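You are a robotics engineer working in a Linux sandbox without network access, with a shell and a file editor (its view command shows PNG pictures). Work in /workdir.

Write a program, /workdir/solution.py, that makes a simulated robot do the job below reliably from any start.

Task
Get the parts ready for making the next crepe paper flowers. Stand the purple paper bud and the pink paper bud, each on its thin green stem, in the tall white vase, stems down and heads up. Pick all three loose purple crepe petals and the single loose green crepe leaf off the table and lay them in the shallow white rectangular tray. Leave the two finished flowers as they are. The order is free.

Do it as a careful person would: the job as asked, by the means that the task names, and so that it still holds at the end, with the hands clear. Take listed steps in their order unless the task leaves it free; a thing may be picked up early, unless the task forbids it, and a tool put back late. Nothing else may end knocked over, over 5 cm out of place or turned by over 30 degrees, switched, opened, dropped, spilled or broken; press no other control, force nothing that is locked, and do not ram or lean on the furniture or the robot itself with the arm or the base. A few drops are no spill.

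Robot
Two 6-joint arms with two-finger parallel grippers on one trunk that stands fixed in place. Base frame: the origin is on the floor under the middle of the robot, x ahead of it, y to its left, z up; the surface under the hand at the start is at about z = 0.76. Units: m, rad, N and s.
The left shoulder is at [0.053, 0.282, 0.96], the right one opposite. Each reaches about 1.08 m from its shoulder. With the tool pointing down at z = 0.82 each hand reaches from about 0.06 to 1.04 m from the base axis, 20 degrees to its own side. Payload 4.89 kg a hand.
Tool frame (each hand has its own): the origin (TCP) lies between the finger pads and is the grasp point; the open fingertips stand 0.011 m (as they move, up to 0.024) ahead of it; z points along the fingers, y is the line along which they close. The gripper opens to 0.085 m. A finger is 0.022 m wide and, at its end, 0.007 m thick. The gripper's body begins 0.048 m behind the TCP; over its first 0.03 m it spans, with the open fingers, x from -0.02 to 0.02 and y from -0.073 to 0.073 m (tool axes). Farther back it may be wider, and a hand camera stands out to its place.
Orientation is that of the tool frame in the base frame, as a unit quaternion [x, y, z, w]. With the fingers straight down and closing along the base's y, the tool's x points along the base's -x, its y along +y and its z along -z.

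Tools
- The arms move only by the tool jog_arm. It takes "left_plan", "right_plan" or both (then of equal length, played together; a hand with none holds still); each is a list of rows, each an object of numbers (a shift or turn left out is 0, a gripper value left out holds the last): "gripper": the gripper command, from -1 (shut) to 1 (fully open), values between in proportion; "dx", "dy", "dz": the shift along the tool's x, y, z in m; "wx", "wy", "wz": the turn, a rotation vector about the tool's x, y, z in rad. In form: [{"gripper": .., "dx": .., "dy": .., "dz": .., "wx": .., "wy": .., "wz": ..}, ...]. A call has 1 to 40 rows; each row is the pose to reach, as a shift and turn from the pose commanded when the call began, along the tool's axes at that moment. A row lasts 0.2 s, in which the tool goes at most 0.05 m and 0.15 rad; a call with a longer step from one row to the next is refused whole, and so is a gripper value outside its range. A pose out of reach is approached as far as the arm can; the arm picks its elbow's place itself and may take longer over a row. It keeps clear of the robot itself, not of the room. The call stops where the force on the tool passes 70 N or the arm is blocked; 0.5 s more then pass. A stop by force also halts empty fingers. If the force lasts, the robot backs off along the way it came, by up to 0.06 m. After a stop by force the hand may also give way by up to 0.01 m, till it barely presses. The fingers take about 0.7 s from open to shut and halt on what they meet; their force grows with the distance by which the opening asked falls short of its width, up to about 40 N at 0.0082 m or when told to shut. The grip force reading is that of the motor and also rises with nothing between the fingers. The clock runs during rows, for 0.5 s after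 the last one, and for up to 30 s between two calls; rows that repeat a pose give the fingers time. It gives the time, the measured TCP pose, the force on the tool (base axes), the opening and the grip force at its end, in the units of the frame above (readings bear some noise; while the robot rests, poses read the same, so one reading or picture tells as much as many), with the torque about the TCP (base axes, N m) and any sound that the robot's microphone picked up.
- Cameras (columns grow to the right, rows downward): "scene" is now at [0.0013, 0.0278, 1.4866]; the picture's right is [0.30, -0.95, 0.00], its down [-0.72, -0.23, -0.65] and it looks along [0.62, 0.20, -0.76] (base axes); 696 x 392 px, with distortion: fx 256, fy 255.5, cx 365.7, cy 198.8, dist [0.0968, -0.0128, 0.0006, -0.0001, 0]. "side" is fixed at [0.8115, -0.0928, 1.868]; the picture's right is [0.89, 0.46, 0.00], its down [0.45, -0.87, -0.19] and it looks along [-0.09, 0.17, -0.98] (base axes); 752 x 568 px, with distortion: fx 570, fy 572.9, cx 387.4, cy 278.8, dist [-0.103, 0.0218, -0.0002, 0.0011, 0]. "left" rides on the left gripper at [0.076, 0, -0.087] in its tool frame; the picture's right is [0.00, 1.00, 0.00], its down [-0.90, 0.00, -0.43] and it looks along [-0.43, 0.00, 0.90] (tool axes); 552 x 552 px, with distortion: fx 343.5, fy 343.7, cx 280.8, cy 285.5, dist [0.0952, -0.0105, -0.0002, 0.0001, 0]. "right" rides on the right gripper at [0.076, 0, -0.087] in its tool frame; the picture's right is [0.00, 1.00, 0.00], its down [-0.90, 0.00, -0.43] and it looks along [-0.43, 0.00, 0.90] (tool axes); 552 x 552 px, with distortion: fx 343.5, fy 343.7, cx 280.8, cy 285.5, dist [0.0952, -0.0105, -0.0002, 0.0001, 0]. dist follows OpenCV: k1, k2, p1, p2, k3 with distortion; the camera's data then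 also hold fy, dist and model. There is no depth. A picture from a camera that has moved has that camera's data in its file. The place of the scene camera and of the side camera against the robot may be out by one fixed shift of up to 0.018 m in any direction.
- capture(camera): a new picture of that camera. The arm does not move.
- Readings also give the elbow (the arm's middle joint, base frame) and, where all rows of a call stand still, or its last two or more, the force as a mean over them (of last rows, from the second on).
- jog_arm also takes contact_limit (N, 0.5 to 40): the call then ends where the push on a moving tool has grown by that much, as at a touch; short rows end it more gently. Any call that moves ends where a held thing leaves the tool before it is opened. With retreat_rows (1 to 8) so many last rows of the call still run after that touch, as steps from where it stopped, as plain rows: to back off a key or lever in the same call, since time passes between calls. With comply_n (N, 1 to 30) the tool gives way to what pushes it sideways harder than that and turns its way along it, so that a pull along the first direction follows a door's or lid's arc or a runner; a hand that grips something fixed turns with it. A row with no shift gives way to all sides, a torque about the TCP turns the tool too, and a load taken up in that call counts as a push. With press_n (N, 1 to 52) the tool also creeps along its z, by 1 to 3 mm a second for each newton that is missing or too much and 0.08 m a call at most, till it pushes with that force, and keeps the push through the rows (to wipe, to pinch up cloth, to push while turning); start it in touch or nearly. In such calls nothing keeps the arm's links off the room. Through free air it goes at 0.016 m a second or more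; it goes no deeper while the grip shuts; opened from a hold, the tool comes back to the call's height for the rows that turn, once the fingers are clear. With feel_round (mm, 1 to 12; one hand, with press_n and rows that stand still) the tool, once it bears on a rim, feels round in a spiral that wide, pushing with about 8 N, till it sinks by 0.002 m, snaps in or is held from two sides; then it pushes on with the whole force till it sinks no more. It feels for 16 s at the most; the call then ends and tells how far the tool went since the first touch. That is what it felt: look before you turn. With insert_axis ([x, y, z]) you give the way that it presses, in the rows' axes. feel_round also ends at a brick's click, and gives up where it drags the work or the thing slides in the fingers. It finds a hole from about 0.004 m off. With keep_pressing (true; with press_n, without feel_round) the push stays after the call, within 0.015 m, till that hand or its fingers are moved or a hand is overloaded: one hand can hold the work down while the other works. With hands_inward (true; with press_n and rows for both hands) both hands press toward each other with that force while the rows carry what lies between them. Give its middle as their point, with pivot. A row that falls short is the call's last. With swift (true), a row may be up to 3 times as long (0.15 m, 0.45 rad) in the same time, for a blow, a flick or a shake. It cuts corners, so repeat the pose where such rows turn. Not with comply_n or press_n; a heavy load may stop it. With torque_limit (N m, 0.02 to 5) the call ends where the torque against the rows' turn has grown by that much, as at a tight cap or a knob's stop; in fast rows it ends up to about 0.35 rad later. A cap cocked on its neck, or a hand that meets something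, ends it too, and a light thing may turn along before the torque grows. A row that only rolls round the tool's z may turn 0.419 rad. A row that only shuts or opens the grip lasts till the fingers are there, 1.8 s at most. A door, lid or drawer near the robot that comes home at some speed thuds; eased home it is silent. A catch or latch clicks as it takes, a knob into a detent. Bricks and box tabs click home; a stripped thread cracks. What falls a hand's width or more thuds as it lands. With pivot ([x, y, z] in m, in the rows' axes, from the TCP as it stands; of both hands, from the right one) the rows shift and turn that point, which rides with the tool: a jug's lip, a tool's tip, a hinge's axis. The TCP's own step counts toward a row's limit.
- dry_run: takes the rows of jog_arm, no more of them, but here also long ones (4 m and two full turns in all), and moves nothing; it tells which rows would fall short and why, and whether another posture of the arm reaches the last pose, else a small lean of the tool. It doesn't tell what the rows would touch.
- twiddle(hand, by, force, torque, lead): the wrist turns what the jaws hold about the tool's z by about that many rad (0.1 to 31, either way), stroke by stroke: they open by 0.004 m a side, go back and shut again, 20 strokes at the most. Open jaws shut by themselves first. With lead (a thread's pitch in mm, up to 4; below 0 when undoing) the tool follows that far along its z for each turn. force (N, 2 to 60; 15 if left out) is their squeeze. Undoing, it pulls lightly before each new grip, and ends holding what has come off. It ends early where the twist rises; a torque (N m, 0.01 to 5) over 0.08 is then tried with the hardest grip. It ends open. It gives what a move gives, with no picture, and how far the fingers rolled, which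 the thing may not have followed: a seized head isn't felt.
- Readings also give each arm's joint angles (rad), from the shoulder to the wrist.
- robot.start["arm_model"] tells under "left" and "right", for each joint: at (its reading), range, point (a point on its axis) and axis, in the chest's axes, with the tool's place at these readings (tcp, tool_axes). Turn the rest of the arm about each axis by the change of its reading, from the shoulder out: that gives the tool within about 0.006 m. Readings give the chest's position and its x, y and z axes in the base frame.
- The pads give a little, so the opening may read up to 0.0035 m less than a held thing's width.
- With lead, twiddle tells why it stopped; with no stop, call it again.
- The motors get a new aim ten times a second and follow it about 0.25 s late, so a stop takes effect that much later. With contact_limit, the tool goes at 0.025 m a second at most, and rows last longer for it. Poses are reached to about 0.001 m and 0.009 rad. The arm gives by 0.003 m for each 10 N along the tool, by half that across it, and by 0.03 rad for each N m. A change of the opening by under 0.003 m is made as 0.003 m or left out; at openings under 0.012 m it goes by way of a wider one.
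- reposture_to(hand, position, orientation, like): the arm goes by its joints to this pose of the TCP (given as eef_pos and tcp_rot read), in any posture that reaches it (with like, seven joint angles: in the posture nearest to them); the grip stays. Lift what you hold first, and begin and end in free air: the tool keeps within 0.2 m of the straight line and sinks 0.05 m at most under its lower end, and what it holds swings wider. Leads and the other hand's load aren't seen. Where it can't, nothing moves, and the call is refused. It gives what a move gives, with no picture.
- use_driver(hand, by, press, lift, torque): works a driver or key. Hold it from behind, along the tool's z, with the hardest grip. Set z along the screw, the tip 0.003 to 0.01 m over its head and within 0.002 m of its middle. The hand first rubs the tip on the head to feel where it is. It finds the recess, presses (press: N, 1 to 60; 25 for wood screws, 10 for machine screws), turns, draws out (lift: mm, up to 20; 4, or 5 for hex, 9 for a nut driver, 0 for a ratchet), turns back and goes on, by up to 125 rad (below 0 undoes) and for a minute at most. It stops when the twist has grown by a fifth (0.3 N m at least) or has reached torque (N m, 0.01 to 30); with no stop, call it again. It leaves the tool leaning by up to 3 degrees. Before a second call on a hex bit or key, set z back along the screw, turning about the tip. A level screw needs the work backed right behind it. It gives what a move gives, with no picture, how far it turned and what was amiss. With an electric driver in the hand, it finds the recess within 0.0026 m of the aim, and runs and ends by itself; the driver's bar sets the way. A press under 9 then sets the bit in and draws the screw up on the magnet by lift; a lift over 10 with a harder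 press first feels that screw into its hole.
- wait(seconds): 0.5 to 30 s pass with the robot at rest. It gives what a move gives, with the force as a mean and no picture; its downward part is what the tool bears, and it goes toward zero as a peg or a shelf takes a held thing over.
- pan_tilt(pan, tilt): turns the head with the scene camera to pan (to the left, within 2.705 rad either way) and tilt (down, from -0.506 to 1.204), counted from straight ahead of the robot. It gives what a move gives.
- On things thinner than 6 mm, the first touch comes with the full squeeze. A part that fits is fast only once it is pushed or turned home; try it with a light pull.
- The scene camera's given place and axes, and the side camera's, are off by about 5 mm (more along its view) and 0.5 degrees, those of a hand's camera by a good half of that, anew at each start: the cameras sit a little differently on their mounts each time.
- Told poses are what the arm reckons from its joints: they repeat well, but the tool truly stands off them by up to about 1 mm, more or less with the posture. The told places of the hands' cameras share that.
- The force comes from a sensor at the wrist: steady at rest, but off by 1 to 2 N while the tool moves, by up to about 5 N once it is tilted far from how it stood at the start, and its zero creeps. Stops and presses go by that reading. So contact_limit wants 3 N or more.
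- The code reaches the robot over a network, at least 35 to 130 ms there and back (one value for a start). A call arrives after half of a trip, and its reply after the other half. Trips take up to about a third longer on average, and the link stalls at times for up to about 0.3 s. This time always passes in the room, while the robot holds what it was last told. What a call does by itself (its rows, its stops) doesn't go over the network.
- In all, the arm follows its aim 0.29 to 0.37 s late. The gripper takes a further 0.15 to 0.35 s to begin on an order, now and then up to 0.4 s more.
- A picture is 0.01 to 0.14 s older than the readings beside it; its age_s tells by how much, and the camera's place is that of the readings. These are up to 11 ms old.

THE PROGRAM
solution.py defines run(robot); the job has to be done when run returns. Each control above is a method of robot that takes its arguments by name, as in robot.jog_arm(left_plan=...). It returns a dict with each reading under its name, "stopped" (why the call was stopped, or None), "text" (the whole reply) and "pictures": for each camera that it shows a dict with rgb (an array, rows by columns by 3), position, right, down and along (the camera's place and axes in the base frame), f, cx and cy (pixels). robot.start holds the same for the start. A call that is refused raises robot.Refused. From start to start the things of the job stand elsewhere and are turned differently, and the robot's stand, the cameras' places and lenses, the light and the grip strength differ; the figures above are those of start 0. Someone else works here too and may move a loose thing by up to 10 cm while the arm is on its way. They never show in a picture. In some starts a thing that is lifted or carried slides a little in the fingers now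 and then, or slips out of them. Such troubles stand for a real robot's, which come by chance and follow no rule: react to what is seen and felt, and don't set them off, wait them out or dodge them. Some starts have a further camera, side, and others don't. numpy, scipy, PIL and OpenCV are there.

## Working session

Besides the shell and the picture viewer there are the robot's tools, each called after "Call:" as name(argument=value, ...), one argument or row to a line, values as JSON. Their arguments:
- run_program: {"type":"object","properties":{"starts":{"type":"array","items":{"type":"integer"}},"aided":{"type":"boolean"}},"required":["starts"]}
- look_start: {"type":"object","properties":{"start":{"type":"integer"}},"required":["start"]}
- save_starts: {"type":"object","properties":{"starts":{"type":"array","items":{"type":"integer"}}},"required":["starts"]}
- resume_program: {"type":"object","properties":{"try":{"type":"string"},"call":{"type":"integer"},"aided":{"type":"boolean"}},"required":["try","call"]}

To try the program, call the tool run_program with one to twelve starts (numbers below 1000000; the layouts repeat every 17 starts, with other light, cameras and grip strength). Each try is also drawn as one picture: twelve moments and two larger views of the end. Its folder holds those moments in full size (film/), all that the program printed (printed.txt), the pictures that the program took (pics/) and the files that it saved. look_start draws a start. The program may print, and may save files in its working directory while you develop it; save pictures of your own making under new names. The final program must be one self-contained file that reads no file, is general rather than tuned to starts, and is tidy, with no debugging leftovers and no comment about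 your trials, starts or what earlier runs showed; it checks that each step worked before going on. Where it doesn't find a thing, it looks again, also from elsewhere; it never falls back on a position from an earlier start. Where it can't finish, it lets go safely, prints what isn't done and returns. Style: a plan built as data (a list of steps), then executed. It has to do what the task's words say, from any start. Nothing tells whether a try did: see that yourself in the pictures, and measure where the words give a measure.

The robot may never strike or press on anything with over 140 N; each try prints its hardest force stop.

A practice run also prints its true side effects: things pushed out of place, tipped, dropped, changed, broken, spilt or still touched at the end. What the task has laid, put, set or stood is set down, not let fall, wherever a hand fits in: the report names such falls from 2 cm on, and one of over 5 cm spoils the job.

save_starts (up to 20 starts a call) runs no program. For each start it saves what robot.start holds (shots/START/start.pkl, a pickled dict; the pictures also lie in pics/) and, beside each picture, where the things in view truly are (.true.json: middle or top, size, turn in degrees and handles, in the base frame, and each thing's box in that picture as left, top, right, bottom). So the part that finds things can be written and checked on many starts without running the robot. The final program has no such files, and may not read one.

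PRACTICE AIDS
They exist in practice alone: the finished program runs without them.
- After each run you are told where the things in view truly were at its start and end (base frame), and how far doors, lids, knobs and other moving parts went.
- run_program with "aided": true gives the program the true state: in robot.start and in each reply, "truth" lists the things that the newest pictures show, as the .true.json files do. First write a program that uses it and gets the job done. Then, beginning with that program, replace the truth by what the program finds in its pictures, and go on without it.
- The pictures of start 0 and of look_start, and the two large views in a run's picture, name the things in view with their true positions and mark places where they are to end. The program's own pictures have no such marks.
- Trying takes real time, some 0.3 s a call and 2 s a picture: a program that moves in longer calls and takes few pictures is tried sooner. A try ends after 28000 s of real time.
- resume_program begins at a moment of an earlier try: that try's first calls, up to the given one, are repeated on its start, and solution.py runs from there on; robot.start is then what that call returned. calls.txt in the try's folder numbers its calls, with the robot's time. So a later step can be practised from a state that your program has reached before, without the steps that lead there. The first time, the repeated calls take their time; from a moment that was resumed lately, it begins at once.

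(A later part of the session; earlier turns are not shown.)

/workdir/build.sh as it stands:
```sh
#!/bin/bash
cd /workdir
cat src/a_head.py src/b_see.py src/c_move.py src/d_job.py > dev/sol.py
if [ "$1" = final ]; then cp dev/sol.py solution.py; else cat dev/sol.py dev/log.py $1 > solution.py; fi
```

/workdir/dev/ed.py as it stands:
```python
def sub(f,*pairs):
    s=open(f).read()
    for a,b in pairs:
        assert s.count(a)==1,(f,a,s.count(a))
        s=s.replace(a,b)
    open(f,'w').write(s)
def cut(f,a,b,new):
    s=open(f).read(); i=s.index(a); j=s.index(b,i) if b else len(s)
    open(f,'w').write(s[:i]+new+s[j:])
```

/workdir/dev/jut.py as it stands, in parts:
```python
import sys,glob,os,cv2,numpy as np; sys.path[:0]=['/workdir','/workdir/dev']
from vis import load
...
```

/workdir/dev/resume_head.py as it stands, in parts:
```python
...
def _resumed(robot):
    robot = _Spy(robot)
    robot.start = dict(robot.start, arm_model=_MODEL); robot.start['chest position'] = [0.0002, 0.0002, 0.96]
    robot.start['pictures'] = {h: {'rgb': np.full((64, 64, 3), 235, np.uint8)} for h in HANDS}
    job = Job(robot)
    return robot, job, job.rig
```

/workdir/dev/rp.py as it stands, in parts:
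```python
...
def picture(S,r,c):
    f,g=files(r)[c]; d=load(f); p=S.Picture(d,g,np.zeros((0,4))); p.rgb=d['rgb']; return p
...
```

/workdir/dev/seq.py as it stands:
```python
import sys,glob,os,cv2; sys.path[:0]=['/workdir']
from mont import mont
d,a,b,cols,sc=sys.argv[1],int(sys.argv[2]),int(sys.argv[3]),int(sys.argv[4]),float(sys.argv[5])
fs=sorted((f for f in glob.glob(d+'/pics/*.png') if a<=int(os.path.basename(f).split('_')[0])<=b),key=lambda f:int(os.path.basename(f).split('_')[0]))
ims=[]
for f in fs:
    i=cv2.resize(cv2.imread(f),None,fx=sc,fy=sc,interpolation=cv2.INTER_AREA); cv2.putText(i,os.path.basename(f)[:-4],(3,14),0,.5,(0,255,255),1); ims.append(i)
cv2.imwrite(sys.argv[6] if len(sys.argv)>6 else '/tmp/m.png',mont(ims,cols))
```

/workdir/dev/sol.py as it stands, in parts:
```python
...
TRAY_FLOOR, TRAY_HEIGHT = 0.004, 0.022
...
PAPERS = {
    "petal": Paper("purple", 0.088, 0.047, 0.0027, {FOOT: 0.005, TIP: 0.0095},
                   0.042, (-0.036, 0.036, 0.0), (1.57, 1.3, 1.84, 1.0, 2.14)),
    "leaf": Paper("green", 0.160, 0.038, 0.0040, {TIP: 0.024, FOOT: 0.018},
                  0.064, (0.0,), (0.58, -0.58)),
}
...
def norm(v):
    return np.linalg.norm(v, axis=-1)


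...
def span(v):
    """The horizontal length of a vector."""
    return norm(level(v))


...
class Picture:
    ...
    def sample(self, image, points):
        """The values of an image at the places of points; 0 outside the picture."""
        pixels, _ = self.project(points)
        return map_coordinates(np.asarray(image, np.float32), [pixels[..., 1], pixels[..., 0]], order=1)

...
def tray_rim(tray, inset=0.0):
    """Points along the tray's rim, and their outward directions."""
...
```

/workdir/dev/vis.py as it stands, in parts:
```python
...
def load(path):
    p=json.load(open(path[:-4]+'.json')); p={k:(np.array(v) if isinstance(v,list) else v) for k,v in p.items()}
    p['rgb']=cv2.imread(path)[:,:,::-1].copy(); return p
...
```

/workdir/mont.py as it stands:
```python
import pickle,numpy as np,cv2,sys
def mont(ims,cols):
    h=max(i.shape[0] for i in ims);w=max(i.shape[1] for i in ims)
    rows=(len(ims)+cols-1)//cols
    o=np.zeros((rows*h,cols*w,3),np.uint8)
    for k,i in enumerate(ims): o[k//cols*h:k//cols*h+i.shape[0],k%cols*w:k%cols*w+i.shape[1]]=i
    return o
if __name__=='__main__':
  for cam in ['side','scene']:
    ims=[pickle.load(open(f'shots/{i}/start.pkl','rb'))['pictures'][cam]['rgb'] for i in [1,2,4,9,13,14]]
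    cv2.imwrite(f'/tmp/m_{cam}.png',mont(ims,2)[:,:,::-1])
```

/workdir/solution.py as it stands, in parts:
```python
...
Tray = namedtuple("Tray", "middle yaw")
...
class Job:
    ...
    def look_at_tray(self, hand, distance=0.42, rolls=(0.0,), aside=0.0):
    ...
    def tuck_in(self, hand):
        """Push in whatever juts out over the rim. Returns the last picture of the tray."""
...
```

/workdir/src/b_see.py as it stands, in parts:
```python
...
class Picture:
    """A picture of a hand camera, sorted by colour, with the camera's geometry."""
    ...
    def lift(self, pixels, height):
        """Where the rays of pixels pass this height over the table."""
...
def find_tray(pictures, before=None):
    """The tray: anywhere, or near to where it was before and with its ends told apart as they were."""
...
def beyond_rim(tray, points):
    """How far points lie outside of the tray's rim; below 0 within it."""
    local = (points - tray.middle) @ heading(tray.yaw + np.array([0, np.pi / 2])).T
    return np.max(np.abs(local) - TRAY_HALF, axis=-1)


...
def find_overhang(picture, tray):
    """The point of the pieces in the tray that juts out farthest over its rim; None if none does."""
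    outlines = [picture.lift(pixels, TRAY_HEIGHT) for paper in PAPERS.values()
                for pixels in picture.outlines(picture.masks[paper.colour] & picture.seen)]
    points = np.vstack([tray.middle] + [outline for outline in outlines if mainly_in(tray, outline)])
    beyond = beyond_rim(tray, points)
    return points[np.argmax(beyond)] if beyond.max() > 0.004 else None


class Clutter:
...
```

View /tmp/m.png

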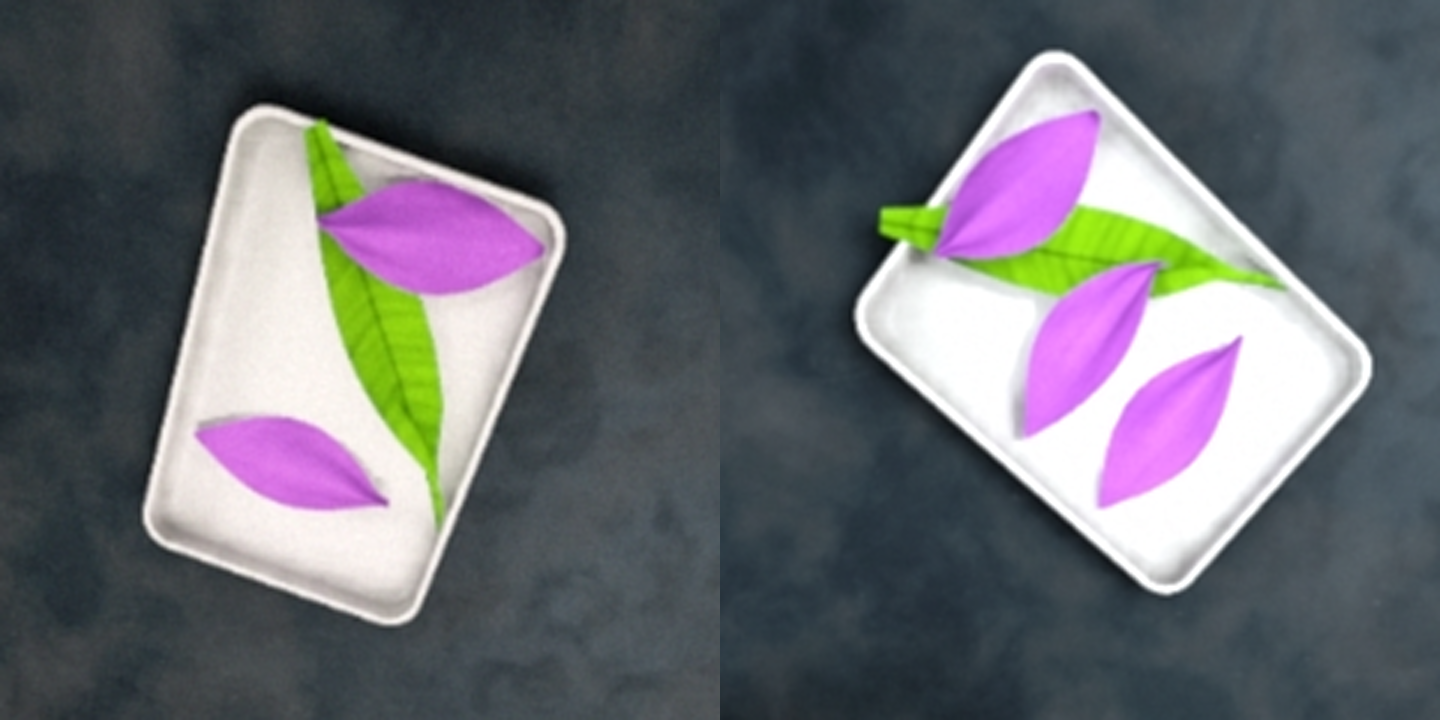

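```bash
cd /workdir && cat > /tmp/chk.py <<'EOF'
import sys,glob,os,cv2,numpy as np; sys.path[:0]=['/workdir','/workdir/dev']
from vis import load
import sol as S
p=S.Picture(load('/workdir/runs/039_start331/pics/178_left.png'),.085,np.zeros((0,4)))
tray=S.find_tray([p]); print(tray, S.find_overhang(p,tray))
for px in p.outlines(p.masks['green']&p.seen):
    b=S.beyond_rim(tray,p.lift(px,S.TRAY_HEIGHT))
    if b.min()<0.01: print(len(px),b.min().round(4),np.median(b).round(4),b.max().round(4))
EOF
python /tmp/chk.py
python - <<'EOF'
import sys; sys.path.insert(0,'/workdir/dev')
from ed import sub
sub('/workdir/src/b_see.py',('''    """The point of the pieces in the tray that juts out farthest over its rim; None if none does."""
    outlines = [picture.lift(pixels, TRAY_HEIGHT) for paper in PAPERS.values()
                for pixels in picture.outlines(picture.masks[paper.colour] & picture.seen)]
''','''    """The point of the pieces in the tray that juts out farthest over its rim; None if none does.

    The colours are taken together, since one piece may lie across another and hide all but its end.
    """
    pile = np.any([picture.masks[paper.colour] for paper in PAPERS.values()], axis=0) & picture.seen
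    pile = cv2.morphologyEx(pile.astype(np.uint8), cv2.MORPH_CLOSE, np.ones((5, 5), np.uint8))
    outlines = [picture.lift(pixels, TRAY_HEIGHT) for pixels in picture.outlines(pile)]
'''))
EOF
./build.sh final; python /tmp/chk.py; sed -n 150,170p runs/039_start331/calls.txt | tr '\n' '|'; cat dev/resume_head.py; cat dev/log.py | head -60
```

```text
Tray(middle=array([0.552, 0.216, 0.76 ]), yaw=np.float64(0.45123889803846895)) None
225 -0.0573 -0.0293 -0.0049
60 -0.0101 0.0005 0.0122
Tray(middle=array([0.552, 0.216, 0.76 ]), yaw=np.float64(0.45123889803846895)) [0.47290874 0.15631062 0.782     ]
225 -0.0573 -0.0293 -0.0049
60 -0.0101 0.0005 0.0122
150 271.4 s capture|151 274.4 s jog_arm|152 274.6 s capture|153 276.7 s jog_arm|154 278.3 s jog_arm|155 280.1 s jog_arm|156 281.5 s jog_arm|157 283.5 s jog_arm|158 287.9 s jog_arm|159 290.8 s jog_arm|160 291.0 s capture|161 293.4 s jog_arm|162 294.9 s jog_arm|163 297.1 s jog_arm|164 298.7 s jog_arm|165 301.2 s jog_arm|166 303.2 s jog_arm|167 307.0 s jog_arm|168 309.4 s jog_arm|169 309.5 s capture|170 311.6 s jog_arm|

# ---- resume support
_MODEL = {'left': {'at': [0.29199, -0.08692, 0.0, 1.40708, 1.32087, 1.5708, 0.29374], 'range': [[-2.96706, 2.96706], [-1.65806, 1.95477], [0.0, 0.0], [0.03491, 2.86234], [-1.15192, 4.76475], [-2.96706, 2.96706], [-3.05433, 3.05433]], 'point': [[0.06, 0.42, 0.0], [0.0203, 0.2878, 0.0], [0.0203, 0.2878, 0.0], [0.0226, 0.4239, 0.4234], [0.3863, 0.3146, 0.5206], [0.3498, 0.193, 0.5206], [0.4456, 0.1642, 0.4207]], 'axis': [[0.0, 0.0, -1.0], [0.2878, 0.9577, 0.0], [0.0, 0.0, 0.0], [0.2878, 0.9577, 0.0], [-0.2878, -0.9577, 0.0], [0.9577, -0.2878, 0.0008], [-0.0008, 0.0002, 1.0]], 'slides': [False, False, False, False, False, False, False], 'tcp': [0.4457, 0.1642, 0.2787], 'tool_axes': [[-1.0, -0.0017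, -0.0008], [-0.0017, 1.0, -0.0002], [0.0008, -0.0002, -1.0]]}, 'right': {'at': [0.07627, -0.09111, 0.0, 1.59541, 1.50238, 1.57132, 0.07645], 'range': [[-2.96706, 2.96706], [-1.65806, 1.95477], [0.0, 0.0], [0.03491, 2.86234], [-1.15192, 4.76475], [-2.96706, 2.96706], [-3.05433, 3.05433]], 'point': [[0.06, -0.42, 0.0], [0.0495, -0.2824, 0.0], [0.0495, -0.2824, 0.0], [0.0209, -0.416, 0.4232], [0.4109, -0.3861, 0.4493], [0.4012, -0.2595, 0.4493], [0.5008, -0.2519, 0.3491]], 'axis': [[0.0, 0.0, 1.0], [-0.0763, 0.9971, 0.0], [0.0, 0.0, 0.0], [-0.0763, 0.9971, 0.0], [0.0763, -0.9971, 0.0], [-0.9971, -0.0763, 0.0019], [-0.0019, -0.0006, -1.0]], 'slides': [False, False, False, False, False, False, False], 'tcp': [0.5005, -0.252, 0.207], 'tool_axes': [[-1.0, 0.0, 0.0019], [0.0, 1.0, -0.0006], [-0.0019, -0.0006, -1.0]]}}
def _resumed(robot):
    robot = _Spy(robot)
    robot.start = dict(robot.start, arm_model=_MODEL); robot.start['chest position'] = [0.0002, 0.0002, 0.96]
    robot.start['pictures'] = {h: {'rgb': np.full((64, 64, 3), 235, np.uint8)} for h in HANDS}
    job = Job(robot)
    return robot, job, job.rig


# ---- dev logging
import functools, time, traceback
np.set_printoptions(precision=4, suppress=True, linewidth=200)
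_LOG = []
_N = [0]
def _log(*a):
    if not _LOG: _LOG.append(open('log.txt', 'w'))
    print(*a, file=_LOG[0], flush=True)
def _short(v):
    if isinstance(v, Piece): return f'Piece({v.middle[:2]},{np.degrees(bearing(v.axis)):.0f}deg,{v.length*1000:.0f}x{v.width*1000:.0f})'
    if isinstance(v, Bud): return f'Bud({v.end},{v.axis})'
    if isinstance(v, np.ndarray) and v.shape == (4, 4): return f'Pose({v[:3,3]},x{v[:3,0].round(2)},z{v[:3,2].round(2)})'
    if isinstance(v, (tuple, list)) and not isinstance(v, Tray): return '[' + ', '.join(_short(x) for x in v[:6]) + ']'
    if isinstance(v, (Picture, Clutter, Rig, Job, Scene)): return '.'
    if isinstance(v, np.ndarray) and v.size > 9: return f'arr{v.shape}'
    return str(v)
def _wrap(f, name, pre):
    @functools.wraps(f)
    def g(*a, **k):
        if pre: _log('>>', name, _short(a))
        t = time.process_time()
        r = f(*a, **k)
        if not pre or r is not None: _log('  =', name, _short(r), '(%.1fs)' % (time.process_time() - t))
        return r
    return g
for _n in ('plan_tucking', 'find_overhang', 'plan_slide', 'plan_laying', 'plan_stem_grasp', 'plan_handover', 'plan_insertion', 'find_vase', 'find_tray', 'find_head', 'find_held_piece', 'plan_x'):
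    if _n in globals(): globals()[_n] = _wrap(globals()[_n], _n, False)
for _n, _f in list(vars(Job).items()):
    if callable(_f) and not _n.startswith('_') and _n not in ('holds_stem', 'check_stem', 'keep_tray', 'tries_at', 'find_again', 'piece_swung'): setattr(Job, _n, _wrap(_f, _n, True))
class _Spy:
    def __init__(s, r): s.r = r; s.start = r.start; s.Refused = r.Refused
    def __getattr__(s, name):
        def call(**k):
            _N[0] += 1
            try: r = getattr(s.r, name)(**k)
            except s.Refused as e: _log('   REFUSED', e); raise
            if name == 'capture':
                _log('   #%d capture' % _N[0], k['camera'])
                for t in r.get('truth', []): _log('        truth', t['name'], t['centre'], {q: t[q] for q in ('yaw', 'tilt', 'lies_open', 'foot_top_z') if q in t})
            else:
                for h in HANDS:
                    if h + '_plan' in k: _log('   #%d' % _N[0], h, len(k[h + '_plan']), 'rows', {q: v for q, v in k.items() if 'plan' not in q and q != 'insert_axis'} or '', 't', r['t'], r[h + '_eef_pos'], 'gap', r[h + '_finger_gap'], 'F', r[h + '_contact_force'], (r['stopped'] or '')[:150])
            if 'sound' in r and r['sound']: _log('      sound', r['sound'])
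            return r
        return call
_run = run
class _Abort(Exception): pass
_F = [0]
_gc = Job.get_clear
def _get_clear(self):
    import sys
    e = sys.exc_info()[1]
    if e is not None:
        _log('!! FAILED', repr(e)); _F[0] += 1
        if _F[0] > _MAXF: raise _Abort()
    _gc(self)
Job.get_clear = _get_clear
_MAXF = 5
```

```bash
cd /workdir && grep -n capture runs/039_start331/calls.txt | awk '{print $1,$2}' | paste - <(ls runs/039_start331/pics | grep png | grep -v ^000 | sort -n) | sed -n 34,48p
cat > dev/jut2.py <<'EOF'
import sys,glob,os,cv2,numpy as np; sys.path[:0]=['/workdir','/workdir/dev']
from vis import load
import sol as S
from multiprocessing import Pool
def one(d):
    fs=sorted((f for f in glob.glob(d+'/pics/*.png') if '/000_' not in f),key=lambda f:int(os.path.basename(f).split('_')[0]))
    tray=S.find_tray([S.Picture(load(x),.085,np.zeros((0,4))) for x in fs[-4:]]); out=[]; n=0
    for f in fs:
        p=S.Picture(load(f),.085,np.zeros((0,4)))
        if not 0.36<S.norm(p.eye-tray.middle)<0.5 or p.eye[2]<1.1 or p.sample(p.seen,S.tray_rim(tray,-.01)[0]).min()<.5: continue
        if S.span(p.eye-tray.middle)>.15: continue
        t=S.find_tray([p],tray)
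        if t is None: continue
        n+=1; tip=S.find_overhang(p,t)
        if tip is not None: out.append((os.path.basename(f),round(float(1000*S.beyond_rim(t,tip)))))
    return os.path.basename(d),n,out
if __name__=='__main__':
    ds=[d for a in sys.argv[1:] for d in sorted(glob.glob('/workdir/runs/'+a+'*'))]
    r=Pool(4).map(one,ds)
    print(sum(x[1] for x in r),'pictures')
    for x in r:
        if x[2]: print(x)
EOF
OMP_NUM_THREADS=1 python dev/jut2.py 030 031 039
```

```text
112:112 201.8	137_right.png
114:114 204.0	139_right.png
120:120 213.5	146_right.png
123:123 221.7	150_left.png
125:125 227.1	152_left.png
131:131 236.3	159_left.png
136:136 249.0	165_left.png
140:140 253.9	169_left.png
142:142 256.3	172_left.png
148:148 266.6	178_left.png
150:150 271.4	181_left.png
152:152 274.6	183_left.png
160:160 291.0	192_right.png
169:169 309.5	202_right.png
172:172 314.8	205_left.png
288 pictures
('030_start313', 9, [('071_right.png', 6)])
('039_start331', 8, [('178_left.png', 12)])
```

```bash
cd /workdir && cat > dev/x_t1.py <<'EOF'

def run(robot):
    robot, job, rig = _resumed(robot)
    job.scene.tray = Tray(np.array([0.552, 0.216, 0.76]), 0.451)
    job.scene.vase = np.array([0.673, -0.144, 0.76])
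    job.tuck_in("left")
    job.look_at_tray("left", 0.3)
EOF
cat dev/resume_head.py dev/x_t1.py > /tmp/extra.py; ./build.sh /tmp/extra.py; tail -12 solution.py | cut -c1-150; python dev/seq.py runs/030_start313 60 90 5 0.55
```

```text
    robot = _Spy(robot)
    robot.start = dict(robot.start, arm_model=_MODEL); robot.start['chest position'] = [0.0002, 0.0002, 0.96]
    robot.start['pictures'] = {h: {'rgb': np.full((64, 64, 3), 235, np.uint8)} for h in HANDS}
    job = Job(robot)
    return robot, job, job.rig

def run(robot):
    robot, job, rig = _resumed(robot)
    job.scene.tray = Tray(np.array([0.552, 0.216, 0.76]), 0.451)
    job.scene.vase = np.array([0.673, -0.144, 0.76])
    job.tuck_in("left")
    job.look_at_tray("left", 0.3)
```

Call:
resume_program(
  try="039_start331",
  call=148,
  aided=true,
)

```text
start 331: the program ran to its end; ended at 285 s after 11 calls; force stops 0; side effects: none; picture: runs/040_start331/film.png
truly, at the start (base frame, m): paper bud middle [0.834, 0.126, 0.767], turned -88.0 degrees; tall vase middle [0.673, -0.144, 0.855], turned -45.0 degrees; paper bud middle [0.875, 0.131, 0.767], turned -91.0 degrees; crepe petal middle [0.787, -0.214, 0.761], its own corners [[0.774, -0.189, 0.762], [0.768, -0.229, 0.762], [0.803, -0.233, 0.762], [0.805, -0.192, 0.762]], 100% lying open; petal tray middle [0.555, 0.212, 0.771], turned 25.0 degrees; crepe petal middle [0.617, 0.032, 0.761], its own corners [[0.591, 0.02, 0.762], [0.631, 0.011, 0.762], [0.637, 0.047, 0.762], [0.596, 0.052, 0.761]], 100% lying open; crepe petal middle [0.713, 0.156, 0.761], its own corners [[0.691, 0.138, 0.762], [0.732, 0.139, 0.762], [0.728, 0.175, 0.762], [0.688, 0.17, 0.761]], 100% lying open; crepe leaf middle [0.55, -0.25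, 0.762], its own corners [[0.507, -0.264, 0.76], [0.581, -0.264, 0.76], [0.58, -0.236, 0.766], [0.506, -0.24, 0.766]], 100% lying open
truly, at the end (base frame, m): paper bud middle [0.834, 0.126, 0.767], turned -88.0 degrees; tall vase middle [0.673, -0.144, 0.855], turned -45.0 degrees; paper bud middle [0.875, 0.131, 0.767], turned -91.0 degrees; crepe petal middle [0.606, 0.226, 0.771], its own corners [[0.584, 0.241, 0.768], [0.6, 0.204, 0.766], [0.628, 0.22, 0.766], [0.603, 0.253, 0.768]], 93% lying open; petal tray middle [0.554, 0.213, 0.771], turned 25.0 degrees; crepe petal middle [0.572, 0.212, 0.774], its own corners [[0.554, 0.232, 0.773], [0.562, 0.192, 0.77], [0.591, 0.203, 0.765], [0.574, 0.24, 0.772]], 90% lying open; crepe petal middle [0.52, 0.212, 0.773], its own corners [[0.536, 0.191, 0.768], [0.533, 0.232, 0.77], [0.501, 0.224, 0.767], [0.514, 0.186, 0.768]], 96% lying open; crepe leaf middle [0.552, 0.233, 0.771], its own corners [[0.538, 0.192, 0.767], [0.578, 0.253, 0.773], [0.559, 0.266, 0.773], [0.517, 0.206, 0.768]], 100% lying open; florist wire middle [0.71, 0.403, 0.761]; florist wire middle [0.71, 0.424, 0.761]; florist wire middle [0.71, 0.445, 0.761]; ball tool middle [0.925, 0.128, 0.765], turned -86.0 degrees; light green florist tape middle [0.65, 0.5, 0.766], turned -90.0 degrees; gift note middle [0.78, 0.5, 0.761], its own corners [[0.735, 0.472, 0.76], [0.825, 0.472, 0.76], [0.825, 0.527, 0.76], [0.735, 0.527, 0.76]], 100% lying open
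truly, parts that move: glue gun switch turns from -12 (shut) to 12 (open) degrees: -12 at the start, -12 to -12 on the way, -12 at the end; glue gun trigger turns from 0 (shut) to 18 (open) degrees: -0 at the start, -0 to -0 on the way, -0 at the end; wire stand turns from 0 (shut) to 95 (open) degrees: 0.1 at the start, 0.1 to 0.1 on the way, 0.1 at the end; pliers handle turns from 0 (shut) to 24 (open) degrees: 12 at the start, 12 to 12 on the way, 12 at the end; top right bits cabinet drawer slides from 0 (shut) to 94 (open) mm: 0 at the start, 0 to 0 on the way, 0 at the end
```

```bash
cd /workdir && cp /tmp/m.png /tmp/a.png && python dev/seq.py runs/040_start331 1 400 5 0.55 /tmp/b.png && python - <<'EOF'
import cv2,numpy as np
a,b=cv2.imread('/tmp/a.png'),cv2.imread('/tmp/b.png'); w=max(a.shape[1],b.shape[1])
pad=lambda i:np.pad(i,((0,0),(0,w-i.shape[1]),(0,0)))
cv2.imwrite('/tmp/m.png',np.vstack([pad(a),pad(b)]))
EOF
cat runs/040_start331/log.txt | grep -v truth | cut -c1-190
```

```text
>> tuck_in [., left]
>> look_at_tray [., left]
   #1 capture left
  = find_tray Tray(middle=array([0.552, 0.216, 0.76 ]), yaw=np.float64(0.45099999999999996)) (0.1s)
  = find_vase None (0.1s)
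  = look_at_tray . (0.3s)
  = find_overhang [0.4729 0.1562 0.782 ] (0.0s)
  = plan_tucking arr(2, 4, 4) (0.0s)
   #2 left 9 rows  t 269.9 [0.4529, 0.1408, 0.8795] gap 0.0145 F [0.3, -0.3, -0.7] 
   #3 left 1 rows  t 270.8 [0.4526, 0.1406, 0.846] gap 0.0145 F [0.8, -0.1, -1.1] 
   #4 left 9 rows {'contact_limit': 3} t 273.4 [0.453, 0.141, 0.808] gap 0.0145 F [0.7, 0.1, 0.0] 
   #5 left 12 rows {'contact_limit': 3} t 276.6 [0.4928, 0.1718, 0.8069] gap 0.0145 F [0.0, -0.1, -1.2] 
>> let_go [., left, 0.02]
   #6 left 1 rows  t 278.1 [0.4927, 0.1717, 0.8069] gap 0.0195 F [0.1, -0.2, -0.8] 
>> lift [., left]
   #7 left 6 rows  t 280.1 [0.4928, 0.1718, 0.9119] gap 0.0195 F [0.1, -0.1, -0.6] 
>> look_at_tray [., left]
   #8 left 9 rows  t 282.8 [0.6131, 0.1776, 1.1041] gap 0.0848 F [-0.2, 0.1, -0.5] 
   #9 capture left
  = find_tray Tray(middle=array([0.551, 0.216, 0.76 ]), yaw=np.float64(0.45099999999999996)) (0.1s)
  = find_vase None (0.1s)
  = look_at_tray . (0.4s)
  = find_overhang None (0.0s)
  = tuck_in . (0.8s)
>> look_at_tray [., left, 0.3]
   #10 left 3 rows  t 284.7 [0.612, 0.1777, 0.9832] gap 0.0848 F [0.8, 0.4, -0.5] 
   #11 capture left
  = find_tray Tray(middle=array([0.551, 0.216, 0.76 ]), yaw=np.float64(0.44099999999999995)) (0.1s)
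  = find_vase None (0.0s)
  = look_at_tray . (0.3s)
```

View /tmp/m.png

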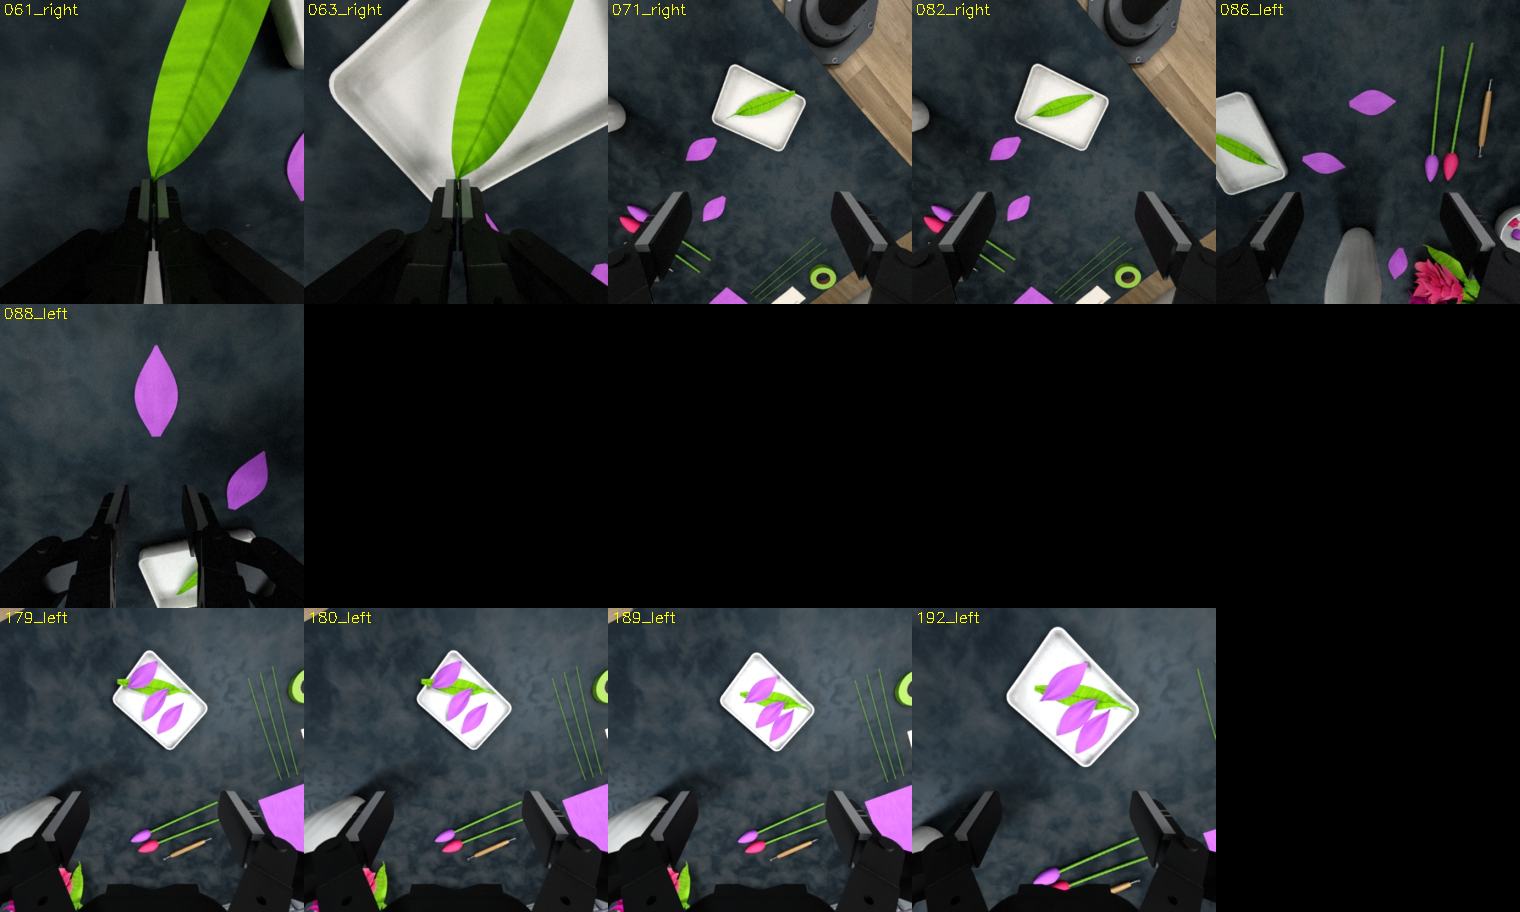

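```bash
cd /workdir && ./build.sh final && diff dev/final_v2.py solution.py; awk 'length>120' solution.py | wc -l; cp solution.py dev/final_v3.py
```

```text
601,603c601,607
<     """The point of the pieces in the tray that juts out farthest over its rim; None if none does."""
<     outlines = [picture.lift(pixels, TRAY_HEIGHT) for paper in PAPERS.values()
<                 for pixels in picture.outlines(picture.masks[paper.colour] & picture.seen)]
---
>     """The point of the pieces in the tray that juts out farthest over its rim; None if none does.
> 
>     The colours are taken together, since one piece may lie across another and hide all but its end.
>     """
>     pile = np.any([picture.masks[paper.colour] for paper in PAPERS.values()], axis=0) & picture.seen
>     pile = cv2.morphologyEx(pile.astype(np.uint8), cv2.MORPH_CLOSE, np.ones((5, 5), np.uint8))
>     outlines = [picture.lift(pixels, TRAY_HEIGHT) for pixels in picture.outlines(pile)]
0
```

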